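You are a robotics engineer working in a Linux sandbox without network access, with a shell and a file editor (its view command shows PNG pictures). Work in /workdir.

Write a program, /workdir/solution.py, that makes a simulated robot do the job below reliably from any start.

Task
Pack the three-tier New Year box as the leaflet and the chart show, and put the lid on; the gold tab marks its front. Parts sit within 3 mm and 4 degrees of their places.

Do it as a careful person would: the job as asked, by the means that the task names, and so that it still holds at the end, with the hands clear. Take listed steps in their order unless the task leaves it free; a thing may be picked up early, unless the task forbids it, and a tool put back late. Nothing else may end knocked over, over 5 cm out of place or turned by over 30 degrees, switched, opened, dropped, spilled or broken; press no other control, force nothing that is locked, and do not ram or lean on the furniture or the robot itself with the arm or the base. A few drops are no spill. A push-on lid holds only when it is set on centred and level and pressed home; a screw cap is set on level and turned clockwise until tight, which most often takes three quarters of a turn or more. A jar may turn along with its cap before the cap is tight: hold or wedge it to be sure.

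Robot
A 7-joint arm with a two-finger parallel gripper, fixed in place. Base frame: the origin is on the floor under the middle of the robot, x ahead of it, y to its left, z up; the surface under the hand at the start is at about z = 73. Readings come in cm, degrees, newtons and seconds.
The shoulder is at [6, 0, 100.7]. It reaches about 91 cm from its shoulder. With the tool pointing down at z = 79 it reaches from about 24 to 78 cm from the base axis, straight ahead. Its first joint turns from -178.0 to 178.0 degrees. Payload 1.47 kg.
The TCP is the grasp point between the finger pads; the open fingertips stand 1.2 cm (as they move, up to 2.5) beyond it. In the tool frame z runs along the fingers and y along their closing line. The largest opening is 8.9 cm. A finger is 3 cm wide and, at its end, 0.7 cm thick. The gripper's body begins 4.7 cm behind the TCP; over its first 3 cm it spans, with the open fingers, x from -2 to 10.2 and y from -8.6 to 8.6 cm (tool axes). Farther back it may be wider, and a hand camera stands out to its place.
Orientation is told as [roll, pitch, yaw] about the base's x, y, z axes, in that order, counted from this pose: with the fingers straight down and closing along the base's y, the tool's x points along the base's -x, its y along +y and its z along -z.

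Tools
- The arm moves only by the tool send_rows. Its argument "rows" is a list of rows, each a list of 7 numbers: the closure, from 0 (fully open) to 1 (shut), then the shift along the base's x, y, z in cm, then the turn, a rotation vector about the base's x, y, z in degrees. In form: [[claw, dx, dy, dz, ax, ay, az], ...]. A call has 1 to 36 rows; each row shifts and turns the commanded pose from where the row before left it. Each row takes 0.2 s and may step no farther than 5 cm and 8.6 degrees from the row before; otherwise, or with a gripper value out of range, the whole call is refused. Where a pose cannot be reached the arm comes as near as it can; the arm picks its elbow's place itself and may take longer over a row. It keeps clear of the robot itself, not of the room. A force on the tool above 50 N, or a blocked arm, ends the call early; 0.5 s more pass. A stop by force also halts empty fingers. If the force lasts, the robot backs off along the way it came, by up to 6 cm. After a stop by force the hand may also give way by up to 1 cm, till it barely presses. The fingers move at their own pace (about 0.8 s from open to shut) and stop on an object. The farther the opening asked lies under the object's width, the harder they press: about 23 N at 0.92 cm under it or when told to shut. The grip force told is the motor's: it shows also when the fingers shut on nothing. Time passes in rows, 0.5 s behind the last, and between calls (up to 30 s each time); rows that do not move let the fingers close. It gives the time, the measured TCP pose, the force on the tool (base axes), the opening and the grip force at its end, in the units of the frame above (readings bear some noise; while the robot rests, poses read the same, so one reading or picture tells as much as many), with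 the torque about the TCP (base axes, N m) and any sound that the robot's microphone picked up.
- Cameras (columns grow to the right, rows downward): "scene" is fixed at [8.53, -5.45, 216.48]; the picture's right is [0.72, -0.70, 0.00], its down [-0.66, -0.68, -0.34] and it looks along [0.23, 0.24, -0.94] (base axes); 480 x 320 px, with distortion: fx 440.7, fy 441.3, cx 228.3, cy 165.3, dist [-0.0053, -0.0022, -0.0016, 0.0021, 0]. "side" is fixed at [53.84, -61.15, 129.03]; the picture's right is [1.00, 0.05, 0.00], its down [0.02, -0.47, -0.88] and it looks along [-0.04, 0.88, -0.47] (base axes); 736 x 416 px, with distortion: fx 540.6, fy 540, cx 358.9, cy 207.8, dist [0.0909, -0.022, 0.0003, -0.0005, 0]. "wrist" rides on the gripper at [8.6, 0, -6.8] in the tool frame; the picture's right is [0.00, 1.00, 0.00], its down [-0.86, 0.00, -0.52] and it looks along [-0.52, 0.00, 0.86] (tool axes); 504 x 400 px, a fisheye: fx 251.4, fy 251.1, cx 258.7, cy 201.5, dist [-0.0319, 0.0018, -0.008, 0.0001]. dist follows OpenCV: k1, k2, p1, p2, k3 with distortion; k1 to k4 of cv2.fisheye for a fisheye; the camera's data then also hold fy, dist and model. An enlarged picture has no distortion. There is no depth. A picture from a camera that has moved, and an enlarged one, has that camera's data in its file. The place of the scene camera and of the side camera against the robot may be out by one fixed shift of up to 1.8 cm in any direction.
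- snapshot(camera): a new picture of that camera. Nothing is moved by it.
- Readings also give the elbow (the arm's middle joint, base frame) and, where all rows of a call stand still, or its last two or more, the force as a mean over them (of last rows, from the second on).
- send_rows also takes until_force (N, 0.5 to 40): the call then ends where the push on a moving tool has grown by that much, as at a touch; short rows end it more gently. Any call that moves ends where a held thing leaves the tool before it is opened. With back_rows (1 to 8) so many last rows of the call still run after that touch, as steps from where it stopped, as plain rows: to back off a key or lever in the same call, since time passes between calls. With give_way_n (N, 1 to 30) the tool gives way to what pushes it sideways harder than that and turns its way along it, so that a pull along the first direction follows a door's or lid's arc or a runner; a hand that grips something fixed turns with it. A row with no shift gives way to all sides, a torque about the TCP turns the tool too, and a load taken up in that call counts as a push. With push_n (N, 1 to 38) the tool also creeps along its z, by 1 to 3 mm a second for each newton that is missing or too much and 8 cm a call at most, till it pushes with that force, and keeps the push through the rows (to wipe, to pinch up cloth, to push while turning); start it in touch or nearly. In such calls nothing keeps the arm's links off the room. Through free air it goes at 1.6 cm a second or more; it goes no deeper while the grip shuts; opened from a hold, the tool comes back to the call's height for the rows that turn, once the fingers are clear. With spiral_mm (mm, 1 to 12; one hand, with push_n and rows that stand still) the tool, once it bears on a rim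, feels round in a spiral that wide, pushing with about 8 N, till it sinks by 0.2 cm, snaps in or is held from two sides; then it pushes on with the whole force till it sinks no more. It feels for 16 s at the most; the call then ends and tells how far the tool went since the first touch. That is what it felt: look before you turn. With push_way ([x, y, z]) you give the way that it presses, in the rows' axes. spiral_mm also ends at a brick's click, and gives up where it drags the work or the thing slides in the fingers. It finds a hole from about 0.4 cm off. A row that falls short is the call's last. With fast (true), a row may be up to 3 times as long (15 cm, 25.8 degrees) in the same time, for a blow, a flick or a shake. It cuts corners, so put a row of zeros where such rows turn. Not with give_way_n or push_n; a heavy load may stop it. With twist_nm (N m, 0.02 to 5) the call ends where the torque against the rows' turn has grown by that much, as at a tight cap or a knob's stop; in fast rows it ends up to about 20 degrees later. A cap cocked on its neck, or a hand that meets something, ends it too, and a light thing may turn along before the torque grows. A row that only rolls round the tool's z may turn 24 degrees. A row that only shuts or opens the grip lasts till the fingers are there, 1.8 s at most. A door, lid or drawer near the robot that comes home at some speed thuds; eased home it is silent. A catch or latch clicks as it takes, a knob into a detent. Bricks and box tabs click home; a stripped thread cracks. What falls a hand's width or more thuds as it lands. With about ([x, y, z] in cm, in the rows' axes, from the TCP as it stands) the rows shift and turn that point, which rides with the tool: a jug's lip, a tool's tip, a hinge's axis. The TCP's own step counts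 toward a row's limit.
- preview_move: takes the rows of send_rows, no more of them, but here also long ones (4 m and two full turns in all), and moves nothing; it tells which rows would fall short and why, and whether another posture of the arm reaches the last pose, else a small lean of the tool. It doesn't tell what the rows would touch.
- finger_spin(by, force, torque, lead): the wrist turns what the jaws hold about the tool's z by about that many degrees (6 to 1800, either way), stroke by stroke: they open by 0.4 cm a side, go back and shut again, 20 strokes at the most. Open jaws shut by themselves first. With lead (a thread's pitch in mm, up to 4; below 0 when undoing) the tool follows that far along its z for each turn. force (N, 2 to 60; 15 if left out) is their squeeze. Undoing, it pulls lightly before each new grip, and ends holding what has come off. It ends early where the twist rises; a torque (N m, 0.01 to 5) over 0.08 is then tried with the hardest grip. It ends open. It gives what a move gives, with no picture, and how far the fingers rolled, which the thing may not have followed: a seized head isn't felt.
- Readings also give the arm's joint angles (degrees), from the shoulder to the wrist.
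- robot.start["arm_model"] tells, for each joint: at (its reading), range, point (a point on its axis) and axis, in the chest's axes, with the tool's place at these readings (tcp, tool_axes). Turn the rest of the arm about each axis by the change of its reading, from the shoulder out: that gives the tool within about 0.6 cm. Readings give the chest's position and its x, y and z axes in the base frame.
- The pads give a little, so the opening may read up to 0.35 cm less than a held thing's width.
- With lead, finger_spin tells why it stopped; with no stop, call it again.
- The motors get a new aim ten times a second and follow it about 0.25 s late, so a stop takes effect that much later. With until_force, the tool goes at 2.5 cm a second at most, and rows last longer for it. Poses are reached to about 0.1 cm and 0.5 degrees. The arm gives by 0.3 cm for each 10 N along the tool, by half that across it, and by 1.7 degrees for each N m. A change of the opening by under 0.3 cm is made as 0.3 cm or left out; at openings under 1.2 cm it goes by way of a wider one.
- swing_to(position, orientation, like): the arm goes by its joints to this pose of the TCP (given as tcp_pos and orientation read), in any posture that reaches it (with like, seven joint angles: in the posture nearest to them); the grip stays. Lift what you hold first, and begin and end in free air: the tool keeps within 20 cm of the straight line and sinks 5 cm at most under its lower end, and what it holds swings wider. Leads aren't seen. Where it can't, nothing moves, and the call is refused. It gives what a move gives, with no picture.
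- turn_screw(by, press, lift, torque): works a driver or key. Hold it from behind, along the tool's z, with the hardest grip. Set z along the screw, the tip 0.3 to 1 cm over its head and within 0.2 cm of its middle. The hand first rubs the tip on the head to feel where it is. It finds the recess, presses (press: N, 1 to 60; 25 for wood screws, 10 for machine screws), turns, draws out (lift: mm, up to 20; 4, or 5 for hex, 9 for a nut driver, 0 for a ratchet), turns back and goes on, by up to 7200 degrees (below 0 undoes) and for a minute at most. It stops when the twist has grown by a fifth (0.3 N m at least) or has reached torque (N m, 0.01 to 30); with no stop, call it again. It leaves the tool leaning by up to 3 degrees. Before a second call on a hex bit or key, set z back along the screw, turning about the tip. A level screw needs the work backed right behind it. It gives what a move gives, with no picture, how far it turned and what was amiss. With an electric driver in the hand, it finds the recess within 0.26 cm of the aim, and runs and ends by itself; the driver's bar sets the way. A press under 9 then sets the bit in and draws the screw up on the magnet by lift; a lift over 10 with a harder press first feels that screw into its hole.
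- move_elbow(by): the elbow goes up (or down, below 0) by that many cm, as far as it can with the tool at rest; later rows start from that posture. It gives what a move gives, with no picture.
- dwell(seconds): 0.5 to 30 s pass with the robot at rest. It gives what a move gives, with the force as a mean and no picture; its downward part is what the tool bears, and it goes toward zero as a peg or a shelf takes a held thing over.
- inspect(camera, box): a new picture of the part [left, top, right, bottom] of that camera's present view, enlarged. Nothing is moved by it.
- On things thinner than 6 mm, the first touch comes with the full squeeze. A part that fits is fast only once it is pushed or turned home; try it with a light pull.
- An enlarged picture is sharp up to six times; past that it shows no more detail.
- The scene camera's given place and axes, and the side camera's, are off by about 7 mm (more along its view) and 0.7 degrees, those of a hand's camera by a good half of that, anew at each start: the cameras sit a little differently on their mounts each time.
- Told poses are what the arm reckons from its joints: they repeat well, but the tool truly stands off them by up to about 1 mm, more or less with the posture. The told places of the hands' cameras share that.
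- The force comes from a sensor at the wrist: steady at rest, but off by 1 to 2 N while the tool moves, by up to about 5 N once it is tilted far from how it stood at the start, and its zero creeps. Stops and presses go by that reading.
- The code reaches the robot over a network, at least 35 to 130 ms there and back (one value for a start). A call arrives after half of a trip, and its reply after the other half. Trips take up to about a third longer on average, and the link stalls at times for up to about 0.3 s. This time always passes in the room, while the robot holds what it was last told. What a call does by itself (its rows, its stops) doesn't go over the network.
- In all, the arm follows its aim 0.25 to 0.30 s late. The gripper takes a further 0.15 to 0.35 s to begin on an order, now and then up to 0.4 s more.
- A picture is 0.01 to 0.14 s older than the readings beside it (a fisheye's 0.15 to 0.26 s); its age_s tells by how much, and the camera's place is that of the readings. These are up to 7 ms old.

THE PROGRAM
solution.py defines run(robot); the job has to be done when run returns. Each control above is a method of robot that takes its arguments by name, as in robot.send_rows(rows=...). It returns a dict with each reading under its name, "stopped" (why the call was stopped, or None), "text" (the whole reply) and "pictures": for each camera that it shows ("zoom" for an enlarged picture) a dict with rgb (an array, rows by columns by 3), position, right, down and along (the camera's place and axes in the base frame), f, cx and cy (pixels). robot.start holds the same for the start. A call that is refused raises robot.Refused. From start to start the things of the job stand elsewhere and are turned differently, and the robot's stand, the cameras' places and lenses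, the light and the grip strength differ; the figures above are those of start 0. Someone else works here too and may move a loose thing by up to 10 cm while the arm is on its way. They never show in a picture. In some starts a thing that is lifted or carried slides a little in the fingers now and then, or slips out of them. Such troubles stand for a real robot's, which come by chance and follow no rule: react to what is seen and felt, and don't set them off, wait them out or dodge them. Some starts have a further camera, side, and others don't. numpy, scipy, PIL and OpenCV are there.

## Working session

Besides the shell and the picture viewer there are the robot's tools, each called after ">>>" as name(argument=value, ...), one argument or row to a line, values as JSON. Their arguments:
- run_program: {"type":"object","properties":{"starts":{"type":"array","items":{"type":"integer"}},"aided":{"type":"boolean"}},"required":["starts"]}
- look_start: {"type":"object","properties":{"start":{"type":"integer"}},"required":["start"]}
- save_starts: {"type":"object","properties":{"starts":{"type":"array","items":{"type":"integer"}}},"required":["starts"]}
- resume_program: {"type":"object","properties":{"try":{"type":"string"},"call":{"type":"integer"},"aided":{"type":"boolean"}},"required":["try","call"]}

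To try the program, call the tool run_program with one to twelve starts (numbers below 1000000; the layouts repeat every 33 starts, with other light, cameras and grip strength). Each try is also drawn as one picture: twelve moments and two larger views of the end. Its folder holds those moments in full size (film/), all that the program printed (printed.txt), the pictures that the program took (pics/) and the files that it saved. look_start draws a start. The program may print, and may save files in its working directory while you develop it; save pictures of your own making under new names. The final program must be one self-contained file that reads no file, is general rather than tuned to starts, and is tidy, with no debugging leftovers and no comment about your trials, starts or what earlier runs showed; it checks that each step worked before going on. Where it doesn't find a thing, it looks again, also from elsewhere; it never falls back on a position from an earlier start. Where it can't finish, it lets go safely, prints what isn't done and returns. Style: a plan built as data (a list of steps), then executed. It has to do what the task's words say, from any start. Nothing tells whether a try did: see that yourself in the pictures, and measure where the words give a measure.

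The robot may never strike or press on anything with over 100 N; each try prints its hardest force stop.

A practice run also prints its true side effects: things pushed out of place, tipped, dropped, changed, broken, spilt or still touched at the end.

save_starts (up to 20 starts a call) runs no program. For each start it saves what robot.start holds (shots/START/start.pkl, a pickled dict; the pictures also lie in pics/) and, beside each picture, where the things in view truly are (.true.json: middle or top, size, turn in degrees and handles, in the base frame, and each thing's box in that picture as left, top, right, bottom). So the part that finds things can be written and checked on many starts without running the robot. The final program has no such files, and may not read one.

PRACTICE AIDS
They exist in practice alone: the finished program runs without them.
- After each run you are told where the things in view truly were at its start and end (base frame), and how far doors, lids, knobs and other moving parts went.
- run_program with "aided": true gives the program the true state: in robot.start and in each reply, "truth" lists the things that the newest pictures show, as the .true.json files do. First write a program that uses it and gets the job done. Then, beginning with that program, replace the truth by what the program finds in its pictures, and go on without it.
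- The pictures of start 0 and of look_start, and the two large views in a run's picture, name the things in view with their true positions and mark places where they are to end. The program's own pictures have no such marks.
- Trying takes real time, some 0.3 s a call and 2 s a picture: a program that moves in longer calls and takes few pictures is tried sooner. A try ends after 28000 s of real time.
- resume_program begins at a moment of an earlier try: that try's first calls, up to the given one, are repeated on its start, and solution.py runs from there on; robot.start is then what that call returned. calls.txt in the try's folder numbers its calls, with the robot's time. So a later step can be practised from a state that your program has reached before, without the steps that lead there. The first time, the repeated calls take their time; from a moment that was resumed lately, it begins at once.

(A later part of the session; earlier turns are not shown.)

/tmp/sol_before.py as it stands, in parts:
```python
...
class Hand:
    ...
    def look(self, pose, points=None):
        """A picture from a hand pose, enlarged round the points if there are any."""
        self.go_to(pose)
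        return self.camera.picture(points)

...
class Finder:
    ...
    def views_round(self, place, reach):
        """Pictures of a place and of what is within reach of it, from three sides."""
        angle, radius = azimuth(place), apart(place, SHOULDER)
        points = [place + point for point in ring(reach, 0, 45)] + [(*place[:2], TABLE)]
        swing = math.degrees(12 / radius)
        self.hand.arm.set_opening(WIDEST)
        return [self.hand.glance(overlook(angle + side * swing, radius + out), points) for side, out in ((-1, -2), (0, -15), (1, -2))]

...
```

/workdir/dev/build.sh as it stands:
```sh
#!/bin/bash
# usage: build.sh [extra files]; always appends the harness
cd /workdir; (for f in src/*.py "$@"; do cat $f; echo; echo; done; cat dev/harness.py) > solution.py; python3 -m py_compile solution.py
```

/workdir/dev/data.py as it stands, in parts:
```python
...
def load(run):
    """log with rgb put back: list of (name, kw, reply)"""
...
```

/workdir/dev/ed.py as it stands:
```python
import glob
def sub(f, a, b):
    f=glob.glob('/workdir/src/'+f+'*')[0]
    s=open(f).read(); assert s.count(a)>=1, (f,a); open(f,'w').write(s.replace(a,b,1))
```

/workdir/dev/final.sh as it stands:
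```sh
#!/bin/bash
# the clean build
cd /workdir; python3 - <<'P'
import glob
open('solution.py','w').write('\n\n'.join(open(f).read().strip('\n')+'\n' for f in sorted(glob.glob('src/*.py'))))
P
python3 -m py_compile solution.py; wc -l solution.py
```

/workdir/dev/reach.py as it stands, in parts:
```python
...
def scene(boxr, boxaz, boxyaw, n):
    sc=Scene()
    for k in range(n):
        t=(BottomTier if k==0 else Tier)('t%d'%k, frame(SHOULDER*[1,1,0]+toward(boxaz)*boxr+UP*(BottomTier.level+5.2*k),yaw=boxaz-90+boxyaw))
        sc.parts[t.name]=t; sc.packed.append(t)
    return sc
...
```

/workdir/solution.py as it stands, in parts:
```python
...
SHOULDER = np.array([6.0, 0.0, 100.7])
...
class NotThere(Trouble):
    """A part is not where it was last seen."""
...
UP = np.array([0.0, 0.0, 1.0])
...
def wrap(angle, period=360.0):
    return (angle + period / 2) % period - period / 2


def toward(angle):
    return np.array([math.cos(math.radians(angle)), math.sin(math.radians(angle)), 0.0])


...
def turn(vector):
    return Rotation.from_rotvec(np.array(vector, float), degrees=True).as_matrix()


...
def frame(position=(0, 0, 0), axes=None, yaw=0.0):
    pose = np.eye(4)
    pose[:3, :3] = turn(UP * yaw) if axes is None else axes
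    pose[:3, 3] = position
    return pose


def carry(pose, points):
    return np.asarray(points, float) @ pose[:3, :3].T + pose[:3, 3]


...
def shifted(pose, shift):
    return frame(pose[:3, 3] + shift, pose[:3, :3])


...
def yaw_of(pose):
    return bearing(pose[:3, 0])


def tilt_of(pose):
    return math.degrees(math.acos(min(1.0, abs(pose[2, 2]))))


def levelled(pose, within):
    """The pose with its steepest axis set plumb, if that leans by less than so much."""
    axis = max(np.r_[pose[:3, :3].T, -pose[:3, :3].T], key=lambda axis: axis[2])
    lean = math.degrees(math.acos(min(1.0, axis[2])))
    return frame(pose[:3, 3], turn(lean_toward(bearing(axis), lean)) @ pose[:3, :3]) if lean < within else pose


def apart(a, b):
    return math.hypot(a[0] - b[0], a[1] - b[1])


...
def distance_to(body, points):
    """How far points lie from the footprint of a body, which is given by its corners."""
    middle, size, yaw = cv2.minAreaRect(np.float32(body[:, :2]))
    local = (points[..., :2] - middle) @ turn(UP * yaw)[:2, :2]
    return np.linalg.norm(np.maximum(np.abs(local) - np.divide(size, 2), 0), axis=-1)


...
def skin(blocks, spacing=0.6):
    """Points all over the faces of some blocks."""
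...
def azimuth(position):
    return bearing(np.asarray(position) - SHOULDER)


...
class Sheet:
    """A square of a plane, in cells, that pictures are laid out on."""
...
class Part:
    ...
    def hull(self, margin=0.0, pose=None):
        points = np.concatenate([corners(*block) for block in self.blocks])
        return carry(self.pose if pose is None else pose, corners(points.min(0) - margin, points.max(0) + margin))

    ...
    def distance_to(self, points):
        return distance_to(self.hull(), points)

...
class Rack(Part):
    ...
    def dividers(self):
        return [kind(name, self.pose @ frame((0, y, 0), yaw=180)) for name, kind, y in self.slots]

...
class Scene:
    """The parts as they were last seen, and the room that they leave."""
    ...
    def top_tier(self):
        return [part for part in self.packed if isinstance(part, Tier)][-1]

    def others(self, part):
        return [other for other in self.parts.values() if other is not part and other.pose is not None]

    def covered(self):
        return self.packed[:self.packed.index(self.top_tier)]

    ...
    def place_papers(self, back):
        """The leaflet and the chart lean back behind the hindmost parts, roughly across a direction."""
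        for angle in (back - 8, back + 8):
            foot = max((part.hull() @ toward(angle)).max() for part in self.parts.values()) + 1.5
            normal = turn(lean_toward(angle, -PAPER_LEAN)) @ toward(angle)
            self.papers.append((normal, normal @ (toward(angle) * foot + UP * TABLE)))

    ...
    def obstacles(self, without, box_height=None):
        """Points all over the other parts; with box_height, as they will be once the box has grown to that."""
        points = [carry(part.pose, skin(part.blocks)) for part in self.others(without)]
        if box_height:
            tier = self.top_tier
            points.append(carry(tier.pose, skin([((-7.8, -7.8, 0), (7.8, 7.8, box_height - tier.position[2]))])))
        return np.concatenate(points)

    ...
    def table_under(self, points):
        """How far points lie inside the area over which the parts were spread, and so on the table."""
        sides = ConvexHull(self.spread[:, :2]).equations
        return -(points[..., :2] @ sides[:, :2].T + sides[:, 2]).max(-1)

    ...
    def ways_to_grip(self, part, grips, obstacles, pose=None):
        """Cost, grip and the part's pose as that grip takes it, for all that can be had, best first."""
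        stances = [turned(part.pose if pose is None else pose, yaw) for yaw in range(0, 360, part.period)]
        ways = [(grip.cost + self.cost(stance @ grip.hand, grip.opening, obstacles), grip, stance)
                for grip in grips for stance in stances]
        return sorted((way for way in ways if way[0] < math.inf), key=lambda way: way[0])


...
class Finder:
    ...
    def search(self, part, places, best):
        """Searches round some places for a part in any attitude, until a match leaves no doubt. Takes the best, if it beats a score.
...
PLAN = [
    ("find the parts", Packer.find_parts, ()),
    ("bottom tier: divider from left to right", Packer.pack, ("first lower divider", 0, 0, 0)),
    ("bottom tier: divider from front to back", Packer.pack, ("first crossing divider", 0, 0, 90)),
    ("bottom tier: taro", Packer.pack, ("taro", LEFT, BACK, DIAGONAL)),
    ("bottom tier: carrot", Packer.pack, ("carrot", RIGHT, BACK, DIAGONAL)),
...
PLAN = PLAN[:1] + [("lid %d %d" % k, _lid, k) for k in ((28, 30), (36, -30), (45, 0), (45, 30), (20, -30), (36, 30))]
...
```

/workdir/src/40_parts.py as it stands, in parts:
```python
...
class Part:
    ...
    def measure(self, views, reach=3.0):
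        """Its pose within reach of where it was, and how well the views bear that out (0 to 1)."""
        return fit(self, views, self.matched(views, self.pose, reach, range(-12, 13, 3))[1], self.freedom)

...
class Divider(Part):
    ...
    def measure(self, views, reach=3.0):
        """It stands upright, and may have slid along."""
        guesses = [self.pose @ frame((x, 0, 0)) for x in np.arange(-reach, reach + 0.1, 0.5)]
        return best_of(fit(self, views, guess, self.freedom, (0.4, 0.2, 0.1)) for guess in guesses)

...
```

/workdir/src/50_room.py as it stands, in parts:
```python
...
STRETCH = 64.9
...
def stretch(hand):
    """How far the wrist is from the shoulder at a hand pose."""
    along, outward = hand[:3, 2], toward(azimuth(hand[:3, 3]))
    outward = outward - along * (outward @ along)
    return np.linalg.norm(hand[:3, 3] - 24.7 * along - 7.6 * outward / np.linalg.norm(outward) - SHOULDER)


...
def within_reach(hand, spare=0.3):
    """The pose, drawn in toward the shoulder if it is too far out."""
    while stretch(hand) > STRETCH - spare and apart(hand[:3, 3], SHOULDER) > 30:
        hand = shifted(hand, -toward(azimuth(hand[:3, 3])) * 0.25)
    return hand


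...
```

>>> run_program(
  starts=[24,26,7],
  aided=true,
)

```text
start 24: the program ran to its end; ended at 556 s after 267 calls; force stops 0; side effects: none; picture: runs/051_start24/film.png
truly, at the start (base frame, cm): footed bottom tier middle [44.1, -9.6, 76.5], turned 84.0 degrees; lacquer tier middle [35.5, 13.7, 75.9], turned -89.0 degrees; lacquer tier middle [55.9, 11.0, 75.9], turned -96.0 degrees; lacquer lid middle [57.3, 31.1, 74.6], turned -88.0 degrees; long divider middle [43.9, 31.2, 75.6], turned -87.0 degrees; long divider middle [40.9, 31.1, 75.6], turned -87.0 degrees; long divider middle [37.9, 30.9, 75.6], turned -87.0 degrees; long divider middle [34.9, 30.8, 75.6], turned -87.0 degrees; long divider middle [31.9, 30.7, 75.6], turned -87.0 degrees; short divider middle [28.9, 30.7, 75.6], turned -87.0 degrees; taro cup middle [51.6, -58.4, 74.8], turned 153.0 degrees; carrot cup middle [30.2, -43.5, 74.8], turned 153.0 degrees; lotus root cup middle [46.4, -33.4, 75.8], turned -130.0 degrees; kelp roll cup middle [63.2, -60.0, 74.8], turned 122.0 degrees; black bean cup middle [60.0, -5.4, 74.8], turned -22.0 degrees; chestnut cup middle [29.0, -23.1, 74.8], turned -104.0 degrees
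truly, at the end (base frame, cm): footed bottom tier middle [44.0, -9.5, 76.5], turned 84.0 degrees; lacquer tier middle [35.5, 13.7, 75.9], turned -89.0 degrees; lacquer tier middle [55.9, 11.0, 75.9], turned -96.0 degrees; lacquer lid middle [57.0, 31.1, 74.6], turned -87.0 degrees; long divider middle [43.9, 31.2, 75.6], turned -87.0 degrees; long divider middle [40.9, 31.1, 75.6], turned -87.0 degrees; long divider middle [37.9, 30.9, 75.6], turned -87.0 degrees; long divider middle [34.9, 30.8, 75.6], turned -87.0 degrees; long divider middle [31.9, 30.7, 75.6], turned -87.0 degrees; short divider middle [28.9, 30.7, 75.6], turned -87.0 degrees; taro cup middle [51.6, -58.4, 74.8], turned 153.0 degrees; carrot cup middle [30.2, -43.5, 74.8], turned 153.0 degrees; lotus root cup middle [46.4, -33.4, 75.8], turned -130.0 degrees; kelp roll cup middle [63.2, -60.0, 74.8], turned 122.0 degrees; black bean cup middle [60.0, -5.4, 74.8], turned -22.0 degrees; chestnut cup middle [29.0, -23.1, 74.8], turned -104.0 degrees

start 26: the program ran to its end; ended at 545 s after 258 calls; force stops 0; side effects: none; picture: runs/051_start26/film.png
truly, at the start (base frame, cm): footed bottom tier middle [39.6, 41.4, 76.5], turned -51.0 degrees; lacquer tier middle [15.7, 47.0, 75.9], turned -138.0 degrees; lacquer tier middle [30.8, 61.2, 75.9], turned -54.0 degrees; lacquer lid middle [19.2, 81.0, 74.6], turned 122.0 degrees; long divider middle [9.7, 67.8, 75.6], turned -45.0 degrees; long divider middle [7.6, 65.7, 75.6], turned -45.0 degrees; long divider middle [5.4, 63.5, 75.6], turned -45.0 degrees; long divider middle [3.3, 61.4, 75.6], turned -45.0 degrees; long divider middle [1.2, 59.3, 75.6], turned -45.0 degrees; short divider middle [-1.1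, 57.3, 75.6], turned -45.0 degrees; taro cup middle [55.2, 28.8, 75.8], turned -129.0 degrees; carrot cup middle [71.5, 34.6, 74.8], turned -63.0 degrees; lotus root cup middle [76.7, 28.6, 74.8], turned 44.0 degrees; kelp roll cup middle [78.7, 13.4, 75.8], turned 50.0 degrees; black bean cup middle [37.9, 22.4, 74.8], turned -146.0 degrees; chestnut cup middle [27.1, 27.6, 74.8], turned 44.0 degrees
truly, at the end (base frame, cm): footed bottom tier middle [39.5, 41.4, 76.5], turned -51.0 degrees; lacquer tier middle [15.7, 47.0, 75.9], turned -138.0 degrees; lacquer tier middle [30.8, 61.2, 75.9], turned -54.0 degrees; lacquer lid middle [19.6, 81.1, 74.6], turned 123.0 degrees; long divider middle [9.7, 67.8, 75.6], turned -45.0 degrees; long divider middle [7.6, 65.7, 75.6], turned -45.0 degrees; long divider middle [5.4, 63.5, 75.6], turned -45.0 degrees; long divider middle [3.3, 61.4, 75.6], turned -45.0 degrees; long divider middle [1.2, 59.3, 75.6], turned -45.0 degrees; short divider middle [-1.1, 57.3, 75.6], turned -45.0 degrees; taro cup middle [55.2, 28.8, 75.8], turned -129.0 degrees; carrot cup middle [71.5, 34.6, 74.8], turned -63.0 degrees; lotus root cup middle [76.7, 28.6, 74.8], turned 44.0 degrees; kelp roll cup middle [78.7, 13.4, 75.8], turned 50.0 degrees; black bean cup middle [37.9, 22.4, 74.8], turned -146.0 degrees; chestnut cup middle [27.1, 27.6, 74.8], turned 44.0 degrees

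start 7: the program ran to its end; ended at 863 s after 398 calls; force stops 0; side effects: none; picture: runs/051_start7/film.png
truly, at the start (base frame, cm): footed bottom tier middle [37.7, 15.5, 76.5], turned 105.0 degrees; lacquer tier middle [36.2, 37.8, 75.9], turned -91.0 degrees; lacquer tier middle [55.8, 36.0, 75.9], turned -90.0 degrees; lacquer lid middle [58.1, 54.8, 74.6], turned 91.0 degrees; long divider middle [45.8, 55.1, 75.6], turned -91.0 degrees; long divider middle [42.8, 55.2, 75.6], turned -91.0 degrees; long divider middle [39.8, 55.2, 75.6], turned -91.0 degrees; long divider middle [36.8, 55.3, 75.6], turned -91.0 degrees; long divider middle [33.8, 55.4, 75.6], turned -91.0 degrees; short divider middle [30.8, 55.6, 75.6], turned -91.0 degrees; taro cup middle [47.9, -39.5, 74.8], turned 83.0 degrees; carrot cup middle [61.6, -12.5, 75.4], turned -67.0 degrees; lotus root cup middle [46.1, -26.5, 75.8], turned 8.0 degrees; kelp roll cup middle [62.7, 0.9, 74.8], turned 178.0 degrees; black bean cup middle [35.7, -8.0, 75.8], turned -38.0 degrees; chestnut cup middle [57.9, 12.5, 74.8], turned 165.0 degrees
truly, at the end (base frame, cm): footed bottom tier middle [37.7, 15.6, 76.5], turned 105.0 degrees; lacquer tier middle [36.2, 37.8, 75.9], turned -91.0 degrees; lacquer tier middle [55.8, 36.0, 75.9], turned -90.0 degrees; lacquer lid middle [58.8, 56.2, 74.6], turned -179.0 degrees; long divider middle [45.8, 55.1, 75.6], turned -91.0 degrees; long divider middle [42.8, 55.2, 75.6], turned -91.0 degrees; long divider middle [39.8, 55.2, 75.6], turned -91.0 degrees; long divider middle [36.8, 55.3, 75.6], turned -91.0 degrees; long divider middle [33.8, 55.4, 75.6], turned -91.0 degrees; short divider middle [30.8, 55.6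, 75.6], turned -91.0 degrees; taro cup middle [47.9, -39.5, 74.8], turned 83.0 degrees; carrot cup middle [61.6, -12.5, 75.4], turned -67.0 degrees; lotus root cup middle [46.1, -26.5, 75.8], turned 8.0 degrees; kelp roll cup middle [62.7, 0.9, 74.8], turned 178.0 degrees; black bean cup middle [35.7, -8.0, 75.8], turned -38.0 degrees; chestnut cup middle [57.9, 12.5, 74.8], turned 165.0 degrees
```

```bash
cd /workdir; for s in 24 26 7; do echo "== $s"; grep -v '^$' runs/051_start$s/printed.txt | sed -n '/done: find/,$p' | grep  "lower f3\|^lid\|LID\|stopped\|Stop\|see_held" | awk '/see_held/{n++; if(n%3!=1) next} {print}' | cut -c1-135; done
```

```text
== 24
   [89] see_held lid: at [40.29 -9.13 82.36] yaw -6.33 d [ 0.03 -0.03 -0.03] [ 0.39 -0.09 -0.08] sup 0.93
   [91] lower f3.0: 0.92 over; side [ 0.42 -0.04] [0.27 0.13 0.11] F [1.1, 0.1, -2.8] roll -38 STOP
   [93] lower f3.0: 0.51 over; side [0.26 0.02] [-0.39 -0.07 -0.16] F [1.0, -0.3, -1.0] roll -38 STOP
lid: off [-0.03  0.1   0.08] turn [-0.2 -0.2  0.1] 
   LID grip tilt 28 heading 30
   [105] lower f3.0: 0.89 over; side [0.43 0.01] [-0.05  0.07  0.14] F [1.0, -0.2, -2.5] roll -1 STOP
   [118] see_held lid: at [ 43.34 -12.87  82.33] yaw 83.94 d [-0.01  0.01 -0.  ] [-0.14 -0.55 -0.01] sup 0.94
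   [120] lower f3.0: 0.54 over; side [0.33 0.06] [-0.12  0.1  -0.03] F [0.9, -0.4, -0.8] roll -69 STOP
lid: off [ 0.1  -0.07  0.06] turn [-0.2  0.1 -0.1] 
   LID grip tilt 36 heading -30
   [132] lower f3.0: 0.63 over; side [0.38 0.1 ] [-0.26  0.04 -0.01] F [0.1, -0.4, -1.2] roll -32 STOP
   [145] see_held lid: at [43.94 -6.23 82.45] yaw -96.50 d [-0.03  0.05  0.1 ] [ 0.01  0.08 -0.5 ] sup 1.00
   [147] lower f3.0: 0.53 over; side [ 0.38 -0.04] [-0.05  0.21 -0.02] F [-0.7, -0.7, -0.2] roll 83 STOP
lid: off [ 0.06 -0.06  0.04] turn [0.2 0.  0.2] 
   LID grip tilt 45 heading 0
   [161] lower f3.0: 0.61 over; side [ 0.4  -0.06] [-0.07  0.01 -0.06] F [1.1, -0.8, -1.7] roll 29 STOP
   [176] see_held lid: at [43.91 -6.22 82.45] yaw -96.26 d [-0.01 -0.03  0.04] [ 0.51 -0.08 -0.05] sup 0.96
   [178] lower f3.0: 0.59 over; side [ 0.43 -0.03] [0.03 0.07 0.15] F [0.1, -1.0, -1.1] roll 52 STOP
lid: off [-0.01  0.06  0.04] turn [ 0.1 -0.2 -0. ] 
   LID grip tilt 45 heading 30
   [190] lower f3.0: 0.64 over; side [0.45 0.04] [0.14 0.08 0.27] F [1.3, -0.3, -1.5] roll -1 STOP
   [201] send_rows stopped: stopped in row 7: the held thing left the tool; the commanded pose is now the measured one at [56.98, 30.83
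lid: the lid slipped out of the fingers
   [214] see_held lid: at [40.25 -9.04 82.53] yaw -6.11 d [-0.03  0.05  0.11] [0.25 0.65 0.11] sup 0.96
   [216] lower f3.0: 0.59 over; side [0.26 0.02] [-0.03 -0.14 -0.23] F [0.3, -0.5, -0.7] roll 22 STOP
lid: off [-0.03 -0.03  0.05] turn [-0.2 -0.1  0.1] 
   LID grip tilt 20 heading -30
   [230] lower f3.0: 0.72 over; side [0.3  0.06] [-0.35  0.38 -0.25] F [0.5, -0.6, -0.7] roll -31 STOP
   [243] see_held lid: at [40.34 -9.13 82.34] yaw -5.99 d [ 0.02 -0.04  0.05] [ 0.25 -0.3  -0.01] sup 0.94
   [245] lower f3.0: 0.53 over; side [ 0.33 -0.02] [-0.2  -0.05 -0.06] F [1.6, -1.1, -2.7] roll -38 STOP
lid: off [0.   0.11 0.06] turn [-0.1 -0.1  0. ] 
   LID grip tilt 36 heading 30
   [259] lower f3.0: 1.16 over; side [ 0.73 -0.03] [-0.23 -0.07 -0.25] F [1.2, -0.4, -2.5] roll -1 STOP
== 26
   [87] see_held lid: at [37.23 39.58 82.57] yaw 38.66 d [-0.01  0.04  0.25] [-2.7  -1.27 -0.39] sup 0.92
   [89] lower f3.0: 0.69 over; side [ 0.31 -0.08] [-0.23  0.02  0.07] F [-0.4, 0.0, -1.1] roll -18 STOP
lid: off [ 0.02 -0.04 -0.03] turn [-0.1 -0.1  0.4] 
   LID grip tilt 28 heading 30
   [101] lower f3.0: 0.36 over; side [0.16 0.01] [-0.15  0.2  -0.03] F [-0.2, -0.3, 1.0] roll 20 STOP
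   [114] see_held lid: at [37.34 39.57 82.5 ] yaw 38.96 d [0.04 0.02 0.13] [0.27 0.14 0.12] sup 0.88
   [116] lower f3.0: 0.53 over; side [ 0.35 -0.06] [0.24 0.11 0.04] F [-0.4, -0.4, 0.5] roll 42 STOP
lid: off [-0.04 -0.03  0.02] turn [-0.1 -0.1  0.3] 
   LID grip tilt 36 heading -30
   [130] lower f3.0: 0.37 over; side [ 0.21 -0.06] [ 0.08 -0.01 -0.1 ] F [-0.1, 0.1, 0.7] roll -11 STOP
   [145] see_held lid: at [37.23 39.54 82.4 ] yaw 39.07 d [ 0.09 -0.03  0.08] [ 0.43 -0.62  0.17] sup 0.87
   [147] lower f3.0: 0.48 over; side [ 0.37 -0.05] [ 0.08  0.24 -0.01] F [0.1, 0.2, 0.7] roll 12 STOP
lid: off [-0.07  0.05 -0.02] turn [-0.1 -0.1  0. ] 
   LID grip tilt 45 heading 0
   [161] lower f3.0: 0.12 over; side [0.11 0.01] [-0.08 -0.07  0.25] F [-0.2, 0.2, -1.0] roll -42 
   [176] see_held lid: at [37.41 39.56 82.29] yaw 39.12 d [ 0.14 -0.07 -0.09] [-0.16 -1.18  0.02] sup 0.89
   [178] lower f3.0: 0.47 over; side [0.35 0.  ] [-0.08 -0.17  0.12] F [0.8, 0.4, -1.6] roll -18 STOP
lid: off [-0.04  0.17 -0.01] turn [-0.1 -0.3  0.2] 
   LID grip tilt 45 heading 30
   [190] lower f3.0: 0.39 over; side [ 0.21 -0.05] [-0.02 -0.02  0.08] F [0.0, 0.2, 0.9] roll 19 STOP
   [203] see_held lid: at [37.22 39.52 82.39] yaw 39.45 d [ 0.05 -0.02  0.04] [ 0.24 -1.09  0.4 ] sup 0.91
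   [205] lower f3.0: 0.44 over; side [ 0.33 -0.03] [0.13 0.17 0.12] F [-0.3, -0.4, 0.4] roll 12 STOP
lid: off [ 0.01  0.15 -0.07] turn [ 0.3 -0.  -0.1] 
   LID grip tilt 45 heading 0
   [219] lower f3.0: -0.03 over; side [0.03 0.01] [ 0.33 -0.21  0.02] F [-0.3, 0.5, -0.4] roll -42 
   [234] see_held lid: at [37.4  39.44 82.36] yaw 39.27 d [ 0.12 -0.07 -0.02] [-0.47 -0.29  0.11] sup 0.89
   [236] lower f3.0: 0.55 over; side [0.32 0.02] [-0.11 -0.09 -0.17] F [0.1, 0.4, -1.5] roll -17 STOP
lid: off [-0.1   0.14  0.02] turn [-0.1 -0.2  0.1] 
   LID grip tilt 36 heading 30
   [250] lower f3.0: 0.48 over; side [ 0.31 -0.06] [0.12 0.05 0.04] F [-0.3, 0.4, -1.5] roll 19 STOP
== 7
   [87] see_held lid: at [36.42 18.69 82.24] yaw -74.69 d [-0.08 -0.05 -0.13] [ 1.74 -0.76  0.49] sup 0.88
   [89] lower f3.0: 0.47 over; side [0.22 0.03] [-0.08 -0.06  0.31] F [-0.3, 0.1, 0.3] roll 72 STOP
lid: off [0.12 0.04 0.05] turn [ 0.   0.2 -0.5] 
   LID grip tilt 28 heading 30
   [101] lower f3.0: 0.34 over; side [ 0.15 -0.08] [0.06 0.31 0.06] F [0.3, 0.1, 0.9] roll 16 STOP
   [114] see_held lid: at [36.37 18.69 82.39] yaw -75.85 d [ 0.11 -0.04 -0.  ] [-1.49 -2.07 -0.74] sup 0.83
   [116] lower f3.0: 0.47 over; side [ 0.24 -0.05] [-0.31  0.07  0.06] F [0.0, 0.2, 0.2] roll 132 STOP
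lid: off [ 0.04 -0.03  0.04] turn [ 0.1  0.2 -0.2] 
   LID grip tilt 36 heading -30
   [128] lower f3.0: 0.37 over; side [0.26 0.1 ] [ 0.03  0.32 -0.31] F [0.0, -0.1, 0.2] roll -14 STOP
   [141] see_held lid: at [38.11 12.53 82.3 ] yaw 104.78 d [0.11 0.02 0.03] [ 0.69 -0.9  -0.17] sup 0.90
   [149] see_held lid: at [38.15 12.52 82.38] yaw 104.78 d [0.15 0.03 0.06] [-0.23 -4.68  0.11] sup 0.92
   [157] see_held lid: at [38.24 12.4  82.24] yaw 104.77 d [ 0.   -0.01 -0.04] [ 0.25 -1.    0.09] sup 0.91
   [159] lower f3.0: 0.80 over; side [ 0.54 -0.  ] [ 0.07  0.03 -0.09] F [0.2, -0.2, -1.7] roll -80 STOP
lid: off [0.16 0.01 0.06] turn [-0.2 -0.3 -0.1] 
   LID grip tilt 45 heading 0
   [171] lower f3.0: 0.33 over; side [0.3  0.04] [-0.02 -0.07 -0.1 ] F [-0.4, -0.3, 0.0] roll -44 STOP
   [184] see_held lid: at [36.62 18.53 82.42] yaw -75.33 d [ 0.08 -0.08  0.01] [0.98 0.39 0.17] sup 0.91
   [186] lower f3.0: 1.07 over; side [ 0.77 -0.  ] [0.29 0.03 0.08] F [-1.0, -0.3, 0.4] roll 72 STOP
   [188] lower f3.0: 1.02 over; side [0.72 0.03] [-0.13 -0.16 -0.21] F [-1.2, -0.1, -0.2] roll 72 STOP
   [190] lower f3.0: 1.05 over; side [ 0.74 -0.06] [-0.26  0.13  0.22] F [-0.6, 0.1, 0.0] roll 72 STOP
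   [192] lower f3.0: 1.04 over; side [0.76 0.  ] [ 0.17  0.14 -0.2 ] F [-0.4, -0.4, -0.4] roll 72 STOP
   [194] lower f3.0: 1.00 over; side [0.69 0.06] [-0.25  0.03  0.22] F [-1.3, -0.1, -0.9] roll 72 STOP
   [196] lower f3.0: 0.78 over; side [0.56 0.01] [ 0.1   0.04 -0.14] F [-1.0, -0.3, 0.5] roll 72 STOP
lid: off [0.06 0.25 0.36] turn [2.4 0.1 0.4] MISFIT
lid: off [0.03 0.28 0.33] turn [2.4 0.2 0.5] MISFIT
lid: off [0.11 0.32 0.34] turn [2.3 0.  0.3] MISFIT
lid: the lid does not sit right
   [236] see_held lid: at [36.59 18.61 82.37] yaw -74.18 d [0.12 0.05 0.01] [1.57 0.94 0.87] sup 0.83
   [238] lower f3.0: 0.96 over; side [0.64 0.04] [-0.03 -0.04  0.07] F [-0.9, -0.4, 0.1] roll 73 STOP
   [240] lower f3.0: 0.89 over; side [0.67 0.08] [-0.03 -0.04  0.07] F [-1.1, 0.0, -0.4] roll 73 STOP
   [242] lower f3.0: 0.97 over; side [0.7  0.01] [-0.03 -0.04  0.07] F [-0.4, -0.1, -1.6] roll 73 STOP
   [244] lower f3.0: 0.97 over; side [0.74 0.02] [ 0.04 -0.03  0.  ] F [-0.5, -0.3, 0.3] roll 73 STOP
   [246] lower f3.0: 0.93 over; side [0.66 0.07] [-0.03 -0.04  0.07] F [-0.2, -0.3, -1.5] roll 73 STOP
   [248] lower f3.0: 0.79 over; side [ 0.56 -0.01] [ 0.15  0.18 -0.2 ] F [-0.1, 0.0, -1.5] roll 73 STOP
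lid: off [0.14 0.21 0.37] turn [ 2.3 -0.1  0.5] MISFIT
lid: off [0.11 0.21 0.34] turn [2.4 0.2 0.6] MISFIT
lid: off [0.18 0.28 0.34] turn [2.3 0.1 0.4] MISFIT
lid: the lid does not sit right
   [288] see_held lid: at [36.44 18.79 82.23] yaw -74.41 d [ 0.05 -0.02 -0.06] [1.45 0.16 0.51] sup 0.88
   [290] lower f3.0: 0.50 over; side [0.35 0.08] [0.05 0.16 0.13] F [-0.7, -0.4, -1.6] roll 73 STOP
lid: off [0.15 0.04 0.04] turn [0.1 0.2 0.1] 
   LID grip tilt 45 heading 30
   [304] lower f3.0: 0.32 over; side [0.24 0.07] [0.02 0.48 0.15] F [-0.7, -0.4, 0.4] roll 16 STOP
   [319] see_held lid: at [34.06 15.01 82.53] yaw 14.68 d [0.02 0.06 0.14] [-0.37  0.06  0.11] sup 0.91
   [321] lower f3.0: 0.56 over; side [ 0.19 -0.07] [0.04 0.04 0.14] F [0.1, -1.4, -0.2] roll 42 STOP
lid: off [ 0.04 -0.05  0.04] turn [ 0.2 -0.1  0.1] 
   LID grip tilt 20 heading -30
   [333] lower f3.0: 0.45 over; side [0.14 0.01] [ 0.01  0.12 -0.05] F [-0.2, -0.9, -0.2] roll -14 STOP
   [345] send_rows stopped: stopped in row 11: the held thing left the tool; the commanded pose is now the measured one at [45.88, 35.4
lid: the lid slipped out of the fingers
   [376] see_held lid: at [36.37 18.88 82.15] yaw -74.89 d [-0.1  -0.08 -0.19] [ 2.15 -0.34  0.6 ] sup 0.90
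   [378] lower f3.0: 0.47 over; side [ 0.27 -0.02] [ 0.07  0.22 -0.2 ] F [-0.9, -1.0, 0.2] roll 73 STOP
lid: off [0.11 0.11 0.05] turn [ 0.1  0.2 -0.2] 
   LID grip tilt 36 heading 30
   [390] lower f3.0: 0.42 over; side [ 0.29 -0.08] [0.2  0.22 0.08] F [-0.1, -0.6, 0.2] roll 16 STOP
```

```bash
cd /workdir; bash dev/final.sh; cat > dev/plan_fuzz.py <<'E'
import sys,glob,pickle,re,time,io,contextlib as cl; sys.path.insert(0,'/workdir')
import solution as S
from solution import *
LAY={}
if not glob.glob('/workdir/dev/layouts.pkl'):
    for f in sorted(glob.glob('/workdir/runs/*/state_*.pkl')):
        n=int(re.search(r'start(\d+)',f).group(1))%33
        st=pickle.load(open(f,'rb'))
        if st['step'].startswith(('bottom tier: divider from left','top tier: divider from left')) and len(st['packed'])==1 and not st['lost']: LAY[n]=[(k,d['name'],d['pose']) for k,d in st['parts']]
    pickle.dump(LAY,open('/workdir/dev/layouts.pkl','wb'))
LAY=pickle.load(open('/workdir/dev/layouts.pkl','rb'))
class FArm:
    gap=8
    def set_opening(s,o): pass
class FHand:
    def __init__(s,scene): s.scene=scene; s.arm=FArm(); s.held=None; s.log=[]
    def take(s,part,grip): s.held,s.grip=part,grip
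    def drag(s,part,touch,goal): part.pose=part.stood=goal; s.log.append('drag '+part.name)
    def let_go(s,*a): s.held=None
class FFinder(Finder):
    def confirm(s,p): pass
    def find_near(s,*a): pass
Sheet.laid_out=lambda s,v: np.zeros(s.points.shape,np.float32)
class FP(Packer):
    def __init__(s): s.scene=Scene(); s.hand=FHand(s.scene); s.finder=FFinder(s.hand)
    def examine(s,part):
        ob=s.scene.obstacles(part)
        if not (s.scene.ways_to_grip(part,part.grips,ob) or s.scene.ways_to_grip(part,part.rough_grips,ob)): raise NotThere(f"there is no room to grip the {part.name}")
    def set_down(s,pose):
        p=s.hand.held; p.pose=p.stood=levelled(pose,p.rights); p.strayed|=isinstance(p,Divider); s.hand.held=None; s.hand.log.append('move '+p.name)
    def insert(s,part,place): s.hand.held=None
    def sits_right(s,part,place): return True
    def free_hand(s): pass
def gap(a,b): return min(distance_to(a.hull(),carry(b.pose,skin(b.blocks,0.8))).min(),distance_to(b.hull(),carry(a.pose,skin(a.blocks,0.8))).min())
def make(seed):
    R=np.random.default_rng(seed); n=sorted(LAY)[seed%len(LAY)]; P=FP(); sc=P.scene
    rack0=[p for k,_,p in LAY[n] if k=='Rack'][0]
    T=frame(np.r_[R.uniform(-4,4,2),0],yaw=R.uniform(-6,6))
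    for k,name,pose in LAY[n]:
        if 'Divider' not in k: sc.parts[name]=getattr(S,k)(name,T@pose)
    def free(p): return all(gap(p,o)>0.8 for o in sc.others(p))
    for p in list(sc.parts.values()):
        for _ in range(20):
            old=p.pose; amp={Rack:25,BottomTier:15,Tier:25}.get(type(p),180); sh=4 if p.perches else 2
            p.pose=frame(old[:3,3]+np.r_[R.uniform(-sh,sh,2),0],turn(UP*R.uniform(-amp,amp))@old[:3,:3])
            if free(p) and 24<apart(p.position,SHOULDER)<85: break
            p.pose=old
    sc.spread=np.concatenate([p.hull() for p in sc.others(None)])
    rack=sc.parts['rack']; back=yaw_of(rack.pose)+90
    mv=[p for p in sc.parts.values() if not isinstance(p,Rack)]; p=mv[R.integers(len(mv))]
    for _ in range(30):
        old=p.pose; p.pose=shifted(old,toward(R.uniform(0,360))*R.uniform(4,10))
        if free(p) and sc.table_under(p.middle)>-2 and apart(p.position,SHOULDER)<86: break
        p.pose=old
    sc.parts.update({d.name:d for d in rack.dividers()}); sc.packed.append(sc.parts['bottom tier']); sc.place_papers(back)
    for p in sc.parts.values(): p.stood=p.pose
    return P,n
if __name__=='__main__':
  for seed in range(int(sys.argv[1]),int(sys.argv[2]),int(sys.argv[3])):
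    t=time.time(); P,n=make(seed); res='ok'
    with cl.redirect_stdout(io.StringIO()):
        for title,action,d in PLAN[1:]:
            try: action(P,*d)
            except Trouble as e:
                res=f'FAIL {title}: {e}'
                for p in P.scene.parts.values():
                    if p.name in str(e): res+=' r %.0f az %.0f rel %.0f tilt %.0f box %.0f near %s'%(apart(p.position,SHOULDER),azimuth(p.position),wrap(yaw_of(p.pose)-azimuth(p.position)),tilt_of(p.pose),apart(P.scene.top_tier.position,SHOULDER),[(o.name,round(float(gap(p,o)),1)) for o in P.scene.others(p) if gap(p,o)<3 and o not in P.scene.covered()])
                break
    print(seed,n,res,P.hand.log,'%.0fs'%(time.time()-t),flush=True)
E
cd dev; OMP_NUM_THREADS=1 OPENBLAS_NUM_THREADS=1 python3 plan_fuzz.py 0 4 1
```

```text
2296 solution.py
0 0 ok ['move taro', 'move carrot', 'move kelp roll', 'move prawn tray', 'move chestnut', 'move salmon roe'] 30s
1 1 ok ['move carrot', 'move salmon roe'] 14s
2 2 ok ['move taro', 'move carrot', 'move lotus root', 'move green bean', 'move egg roll'] 31s
3 3 ok ['move taro', 'move prawn tray', 'move black bean', 'move green bean', 'move salmon roe'] 26s
```

```bash
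cd /workdir/dev; export OMP_NUM_THREADS=1 OPENBLAS_NUM_THREADS=1; (timeout 1700 python3 plan_fuzz.py 4 300 2 > /tmp/f1.txt 2>&1 & timeout 1700 python3 plan_fuzz.py 5 300 2 > /tmp/f2.txt 2>&1; wait); cat /tmp/f1.txt /tmp/f2.txt | grep -c ok; cat /tmp/f1.txt /tmp/f2.txt | grep -v ' ok ' | cut -c1-330
```

```text
Still running in the background as job /tmp/bash_jobs.1000/fc8eb4e56649 (pid 20142).
```

```bash
cat /tmp/f1.txt /tmp/f2.txt | grep -c ' ok '; cat /tmp/f1.txt /tmp/f2.txt | grep -v ' ok ' | cut -c1-330; cat /tmp/f1.txt /tmp/f2.txt | grep 'drag\|divider' | cut -c1-250
```

```text
132
32 5 FAIL make room round the box: there is no room to grip the prawn tray r 75 az -30 rel -76 tilt 1 box 42 near [] ['move lotus root'] 7s
86 5 FAIL make room round the box: there is no room to grip the prawn tray r 77 az -24 rel 100 tilt 1 box 46 near [] ['move lotus root'] 6s
106 25 FAIL make room round the box: there is no room to grip the prawn tray r 75 az -33 rel -100 tilt 10 box 56 near [('egg roll', 2.1)] ['move kelp roll'] 7s
133 25 FAIL make room round the box: there is no room to grip the prawn tray r 77 az -24 rel 113 tilt 10 box 57 near [('black bean', 2.9)] ['move kelp roll'] 6s
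42 15 ok ['move first lower divider', 'move black bean', 'move green bean', 'move salmon roe'] 18s
72 18 ok ['move kelp roll', 'drag prawn tray', 'move prawn tray', 'move black bean', 'move fish cake', 'move egg roll'] 29s
96 15 ok ['move first lower divider'] 6s
15 15 ok ['move first lower divider', 'move black bean', 'move salmon roe'] 15s
69 15 ok ['move first lower divider', 'move black bean', 'move salmon roe'] 17s
93 12 ok ['move first lower divider', 'move taro'] 11s
125 17 ok ['move first lower divider', 'move kelp roll', 'move prawn tray', 'move salmon roe', 'move fish cake', 'move egg roll'] 29s
```

```bash
kill -- -$(cat /tmp/bash_jobs.1000/fc8eb4e56649/pid); cat /tmp/f1.txt /tmp/f2.txt | grep -v ' ok ' | cut -c1-230; cd /workdir/dev; python3 - <<'E'
from ed import sub
sub('80_packer','''    def examine(self, part):
        """Measures a small part's height and lean from two sides."""
        obstacles = self.scene.obstacles(part)
        ways = self.scene.ways_to_grip(part, part.grips, obstacles) or self.scene.ways_to_grip(part, part.rough_grips, obstacles)
        if not ways:
            raise NotThere(f"there is no room to grip the {part.name}")
''','''    def close_views(self, part):
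        """Pictures of a small part from the side and from over its grip; from high up, where there is no room for that."""
        obstacles = self.scene.obstacles(part)
        ways = self.scene.ways_to_grip(part, part.grips, obstacles) or self.scene.ways_to_grip(part, part.rough_grips, obstacles)
        if not ways:
            return self.finder.views_round(part.position, 8)
''')
sub('80_packer','''        views = [self.hand.look(hand, part.hull(1.5)) for hand in (side, within_reach(shifted(stance @ grip.hand, UP * 7)))]
        pose, support = part.measure(views)
''','''        return [self.hand.look(hand, part.hull(1.5)) for hand in (side, within_reach(shifted(stance @ grip.hand, UP * 7)))]

    def examine(self, part):
        """Measures a small part's height and lean."""
        pose, support = part.measure(self.close_views(part))
''')
E
cd ..; cat > dev/exp_far.py <<'E'
# ---- practice: a shorter arm
_r0 = reachable
def reachable(hand): return _r0(hand) and stretch(hand) < STRETCH - 0.8 - 6
PLAN = [s for s in PLAN if s[0] in ("find the parts", "bottom tier: divider from left to right", "top tier: prawns")]
E
bash dev/build.sh dev/debug.py dev/exp_far.py dev/state.py
```

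```text
32 5 FAIL make room round the box: there is no room to grip the prawn tray r 75 az -30 rel -76 tilt 1 box 42 near [] ['move lotus root'] 7s
86 5 FAIL make room round the box: there is no room to grip the prawn tray r 77 az -24 rel 100 tilt 1 box 46 near [] ['move lotus root'] 6s
106 25 FAIL make room round the box: there is no room to grip the prawn tray r 75 az -33 rel -100 tilt 10 box 56 near [('egg roll', 2.1)] ['move kelp roll'] 7s
133 25 FAIL make room round the box: there is no room to grip the prawn tray r 77 az -24 rel 113 tilt 10 box 57 near [('black bean', 2.9)] ['move kelp roll'] 6s
```

>>> run_program(
  starts=[12,15,17,5,4],
  aided=true,
)

```text
start 12: the program ran to its end; ended at 399 s after 194 calls; force stops 0; side effects: none; picture: runs/052_start12/film.png
truly, at the start (base frame, cm): footed bottom tier middle [41.1, 11.2, 76.5], turned -97.0 degrees; lacquer tier middle [42.3, 33.9, 75.9], turned 88.0 degrees; lacquer tier middle [60.9, 31.4, 75.9], turned 174.0 degrees; lacquer lid middle [62.2, 52.6, 74.6], turned -92.0 degrees; long divider middle [50.1, 54.1, 75.6], turned -89.0 degrees; long divider middle [47.1, 54.1, 75.6], turned -89.0 degrees; long divider middle [44.1, 54.0, 75.6], turned -89.0 degrees; long divider middle [41.1, 54.0, 75.6], turned -89.0 degrees; long divider middle [38.1, 54.0, 75.6], turned -89.0 degrees; short divider middle [35.1, 54.2, 75.6], turned -89.0 degrees; taro cup middle [69.0, -27.0, 74.8], turned -3.0 degrees; carrot cup middle [68.9, 2.5, 74.8], turned 93.0 degrees; lotus root cup middle [56.4, 12.4, 74.8], turned -89.0 degrees; kelp roll cup middle [34.3, -24.8, 74.8], turned 30.0 degrees; black bean cup middle [57.0, -21.7, 75.8], turned 58.0 degrees; chestnut cup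 middle [58.7, -7.4, 75.8], turned 65.0 degrees
truly, at the end (base frame, cm): footed bottom tier middle [41.1, 11.2, 76.5], turned -97.0 degrees; lacquer tier middle [42.3, 33.9, 75.9], turned 88.0 degrees; lacquer tier middle [60.9, 31.4, 75.9], turned 174.0 degrees; lacquer lid middle [62.2, 52.6, 74.6], turned -92.0 degrees; long divider middle [41.5, 11.1, 76.9], turned -97.0 degrees; long divider middle [47.1, 54.1, 75.6], turned -90.0 degrees; long divider middle [44.1, 54.0, 75.6], turned -90.0 degrees; long divider middle [41.1, 54.0, 75.6], turned -90.0 degrees; long divider middle [38.1, 54.0, 75.6], turned -90.0 degrees; short divider middle [35.1, 54.2, 75.6], turned -90.0 degrees; taro cup middle [69.0, -27.0, 74.8], turned -3.0 degrees; carrot cup middle [68.9, 2.5, 74.8], turned 93.0 degrees; lotus root cup middle [56.4, 12.4, 74.8], turned -89.0 degrees; kelp roll cup middle [34.3, -24.8, 74.8], turned 30.0 degrees; black bean cup middle [57.0, -21.7, 75.8], turned 58.0 degrees; chestnut cup middle [58.7, -7.4, 75.8], turned 65.0 degrees

start 15: the program ran to its end; ended at 277 s after 134 calls; force stops 0; side effects: none; picture: runs/052_start15/film.png
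truly, at the start (base frame, cm): footed bottom tier middle [54.6, 10.8, 76.5], turned -93.0 degrees; lacquer tier middle [42.3, 30.1, 75.9], turned -89.0 degrees; lacquer tier middle [62.5, 31.9, 75.9], turned -78.0 degrees; lacquer lid middle [63.7, 53.4, 74.6], turned -2.0 degrees; long divider middle [51.2, 55.1, 75.6], turned -79.0 degrees; long divider middle [48.2, 54.6, 75.6], turned -79.0 degrees; long divider middle [45.3, 54.0, 75.6], turned -79.0 degrees; long divider middle [42.3, 53.5, 75.6], turned -79.0 degrees; long divider middle [39.4, 52.9, 75.6], turned -79.0 degrees; short divider middle [36.4, 52.6, 75.6], turned -79.0 degrees; taro cup middle [46.5, -8.2, 75.8], turned 78.0 degrees; carrot cup middle [56.2, -10.3, 75.8], turned 142.0 degrees; lotus root cup middle [35.0, 13.6, 74.8], turned 96.0 degrees; kelp roll cup middle [36.9, -17.9, 74.8], turned 61.0 degrees; black bean cup middle [69.4, 5.1, 74.8], turned -112.0 degrees; chestnut cup middle [31.2, -5.8, 74.8], turned -138.0 degrees
truly, at the end (base frame, cm): footed bottom tier middle [54.6, 10.8, 76.5], turned -93.0 degrees; lacquer tier middle [42.3, 30.1, 75.9], turned -89.0 degrees; lacquer tier middle [62.5, 31.9, 75.9], turned -78.0 degrees; lacquer lid middle [63.7, 53.4, 74.6], turned -2.0 degrees; long divider middle [55.0, 10.7, 76.9], turned -94.0 degrees; long divider middle [48.2, 54.6, 75.6], turned -79.0 degrees; long divider middle [45.3, 54.0, 75.6], turned -79.0 degrees; long divider middle [42.3, 53.5, 75.6], turned -79.0 degrees; long divider middle [39.4, 52.9, 75.6], turned -79.0 degrees; short divider middle [36.4, 52.6, 75.6], turned -79.0 degrees; taro cup middle [46.5, -8.2, 75.8], turned 78.0 degrees; carrot cup middle [56.2, -10.3, 75.8], turned 142.0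 degrees; lotus root cup middle [35.0, 13.6, 74.8], turned 96.0 degrees; kelp roll cup middle [36.9, -17.9, 74.8], turned 61.0 degrees; black bean cup middle [69.4, 5.1, 74.8], turned -112.0 degrees; chestnut cup middle [31.2, -5.8, 74.8], turned -138.0 degrees

start 17: the program ran to its end; ended at 303 s after 146 calls; force stops 0; side effects: none; picture: runs/052_start17/film.png
truly, at the start (base frame, cm): footed bottom tier middle [59.3, 5.3, 76.5], turned -89.0 degrees; lacquer tier middle [46.9, 26.0, 75.9], turned 168.0 degrees; lacquer tier middle [65.8, 26.0, 75.9], turned -90.0 degrees; lacquer lid middle [68.3, 43.6, 74.6], turned -180.0 degrees; long divider middle [55.0, 48.8, 75.6], turned -82.0 degrees; long divider middle [52.0, 48.4, 75.6], turned -82.0 degrees; long divider middle [49.0, 48.0, 75.6], turned -82.0 degrees; long divider middle [46.0, 47.6, 75.6], turned -82.0 degrees; long divider middle [43.1, 47.2, 75.6], turned -82.0 degrees; short divider middle [40.1, 47.0, 75.6], turned -82.0 degrees; taro cup middle [48.7, -8.2, 75.8], turned 110.0 degrees; carrot cup middle [59.8, -35.2, 75.8], turned -27.0 degrees; lotus root cup middle [40.0, -9.3, 74.8], turned 156.0 degrees; kelp roll cup middle [76.7, -17.3, 74.8], turned -151.0 degrees; black bean cup middle [59.9, -28.0, 75.8], turned 86.0 degrees; chestnut cup middle [41.8, 5.3, 74.8], turned -48.0 degrees
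truly, at the end (base frame, cm): footed bottom tier middle [59.3, 5.3, 76.5], turned -89.0 degrees; lacquer tier middle [46.9, 26.0, 75.9], turned 168.0 degrees; lacquer tier middle [65.8, 26.0, 75.9], turned -90.0 degrees; lacquer lid middle [68.3, 43.6, 74.6], turned -180.0 degrees; long divider middle [59.7, 5.3, 76.9], turned -90.0 degrees; long divider middle [52.0, 48.4, 75.6], turned -82.0 degrees; long divider middle [49.0, 48.0, 75.6], turned -82.0 degrees; long divider middle [46.0, 47.6, 75.6], turned -82.0 degrees; long divider middle [43.1, 47.2, 75.6], turned -82.0 degrees; short divider middle [40.1, 47.0, 75.6], turned -82.0 degrees; taro cup middle [48.7, -8.2, 75.8], turned 110.0 degrees; carrot cup middle [59.8, -35.2, 75.8], turned -27.0 degrees; lotus root cup middle [40.0, -9.3, 74.8], turned 156.0 degrees; kelp roll cup middle [76.7, -17.3, 74.8], turned -151.0 degrees; black bean cup middle [59.9, -28.0, 75.8], turned 86.0 degrees; chestnut cup middle [41.8, 5.3, 74.8], turned -48.0 degrees

start 5: the program ran to its end; ended at 256 s after 130 calls; force stops 0; side effects: none; picture: runs/052_start5/film.png
truly, at the start (base frame, cm): footed bottom tier middle [50.9, 1.8, 76.5], turned -84.0 degrees; lacquer tier middle [42.3, 21.0, 75.9], turned -90.0 degrees; lacquer tier middle [60.7, 21.1, 75.9], turned -88.0 degrees; lacquer lid middle [60.4, 39.4, 74.6], turned -90.0 degrees; long divider middle [49.0, 39.6, 75.6], turned -84.0 degrees; long divider middle [46.0, 39.3, 75.6], turned -84.0 degrees; long divider middle [43.0, 39.0, 75.6], turned -84.0 degrees; long divider middle [40.1, 38.6, 75.6], turned -84.0 degrees; long divider middle [37.1, 38.3, 75.6], turned -84.0 degrees; short divider middle [34.1, 38.2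, 75.6], turned -84.0 degrees; taro cup middle [57.9, -39.8, 75.8], turned -110.0 degrees; carrot cup middle [64.3, -15.3, 75.8], turned 78.0 degrees; lotus root cup middle [38.3, -43.6, 75.4], turned -41.0 degrees; kelp roll cup middle [70.4, -22.3, 74.8], turned 177.0 degrees; black bean cup middle [56.0, -18.3, 75.8], turned -149.0 degrees; chestnut cup middle [70.3, -1.8, 74.8], turned -176.0 degrees
truly, at the end (base frame, cm): footed bottom tier middle [50.9, 1.7, 76.5], turned -85.0 degrees; lacquer tier middle [42.3, 21.0, 75.9], turned -90.0 degrees; lacquer tier middle [60.7, 21.1, 75.9], turned -88.0 degrees; lacquer lid middle [60.4, 39.4, 74.6], turned -90.0 degrees; long divider middle [51.3, 1.8, 76.9], turned 96.0 degrees; long divider middle [46.0, 39.3, 75.6], turned -84.0 degrees; long divider middle [43.0, 39.0, 75.6], turned -84.0 degrees; long divider middle [40.1, 38.6, 75.6], turned -84.0 degrees; long divider middle [37.1, 38.3, 75.6], turned -84.0 degrees; short divider middle [34.1, 38.2, 75.6], turned -84.0 degrees; taro cup middle [57.9, -39.8, 75.8], turned -110.0 degrees; carrot cup middle [64.3, -15.3, 75.8], turned 78.0 degrees; lotus root cup middle [38.3, -43.6, 75.4], turned -41.0 degrees; kelp roll cup middle [70.4, -22.3, 74.8], turned 177.0 degrees; black bean cup middle [56.0, -18.3, 75.8], turned -149.0 degrees; chestnut cup middle [70.3, -1.8, 74.8], turned -176.0 degrees

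start 4: the program ran to its end; ended at 242 s after 118 calls; force stops 0; side effects: none; picture: runs/052_start4/film.png
truly, at the start (base frame, cm): footed bottom tier middle [55.0, 5.7, 76.5], turned -88.0 degrees; lacquer tier middle [40.9, 25.7, 75.9], turned -5.0 degrees; lacquer tier middle [62.7, 25.5, 75.9], turned -11.0 degrees; lacquer lid middle [62.9, 48.9, 74.6], turned -84.0 degrees; long divider middle [49.9, 43.4, 75.6], turned -88.0 degrees; long divider middle [46.9, 43.3, 75.6], turned -88.0 degrees; long divider middle [43.9, 43.2, 75.6], turned -88.0 degrees; long divider middle [40.9, 43.1, 75.6], turned -88.0 degrees; long divider middle [37.9, 43.0, 75.6], turned -88.0 degrees; short divider middle [34.9, 43.1, 75.6], turned -88.0 degrees; taro cup middle [63.1, -33.9, 75.8], turned -42.0 degrees; carrot cup middle [38.9, 0.0, 74.8], turned -22.0 degrees; lotus root cup middle [51.2, -16.0, 75.8], turned 82.0 degrees; kelp roll cup middle [35.3, -34.4, 74.8], turned -100.0 degrees; black bean cup middle [51.1, -7.7, 75.8], turned -6.0 degrees; chestnut cup middle [69.7, 4.6, 74.8], turned 109.0 degrees
truly, at the end (base frame, cm): footed bottom tier middle [55.0, 5.7, 76.5], turned -88.0 degrees; lacquer tier middle [40.9, 25.7, 75.9], turned -5.0 degrees; lacquer tier middle [62.7, 25.5, 75.9], turned -11.0 degrees; lacquer lid middle [62.9, 48.9, 74.6], turned -84.0 degrees; long divider middle [55.4, 5.8, 76.9], turned -88.0 degrees; long divider middle [46.8, 43.3, 75.6], turned -88.0 degrees; long divider middle [43.8, 43.2, 75.6], turned -88.0 degrees; long divider middle [40.8, 43.1, 75.6], turned -88.0 degrees; long divider middle [37.8, 43.0, 75.6], turned -88.0 degrees; short divider middle [34.8, 43.1, 75.6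], turned -88.0 degrees; taro cup middle [63.1, -33.9, 75.8], turned -42.0 degrees; carrot cup middle [38.9, 0.0, 74.8], turned -22.0 degrees; lotus root cup middle [51.2, -16.0, 75.8], turned 82.0 degrees; kelp roll cup middle [35.3, -34.4, 74.8], turned -100.0 degrees; black bean cup middle [51.1, -7.7, 75.8], turned -6.0 degrees; chestnut cup middle [69.7, 4.6, 74.8], turned 109.0 degrees
```

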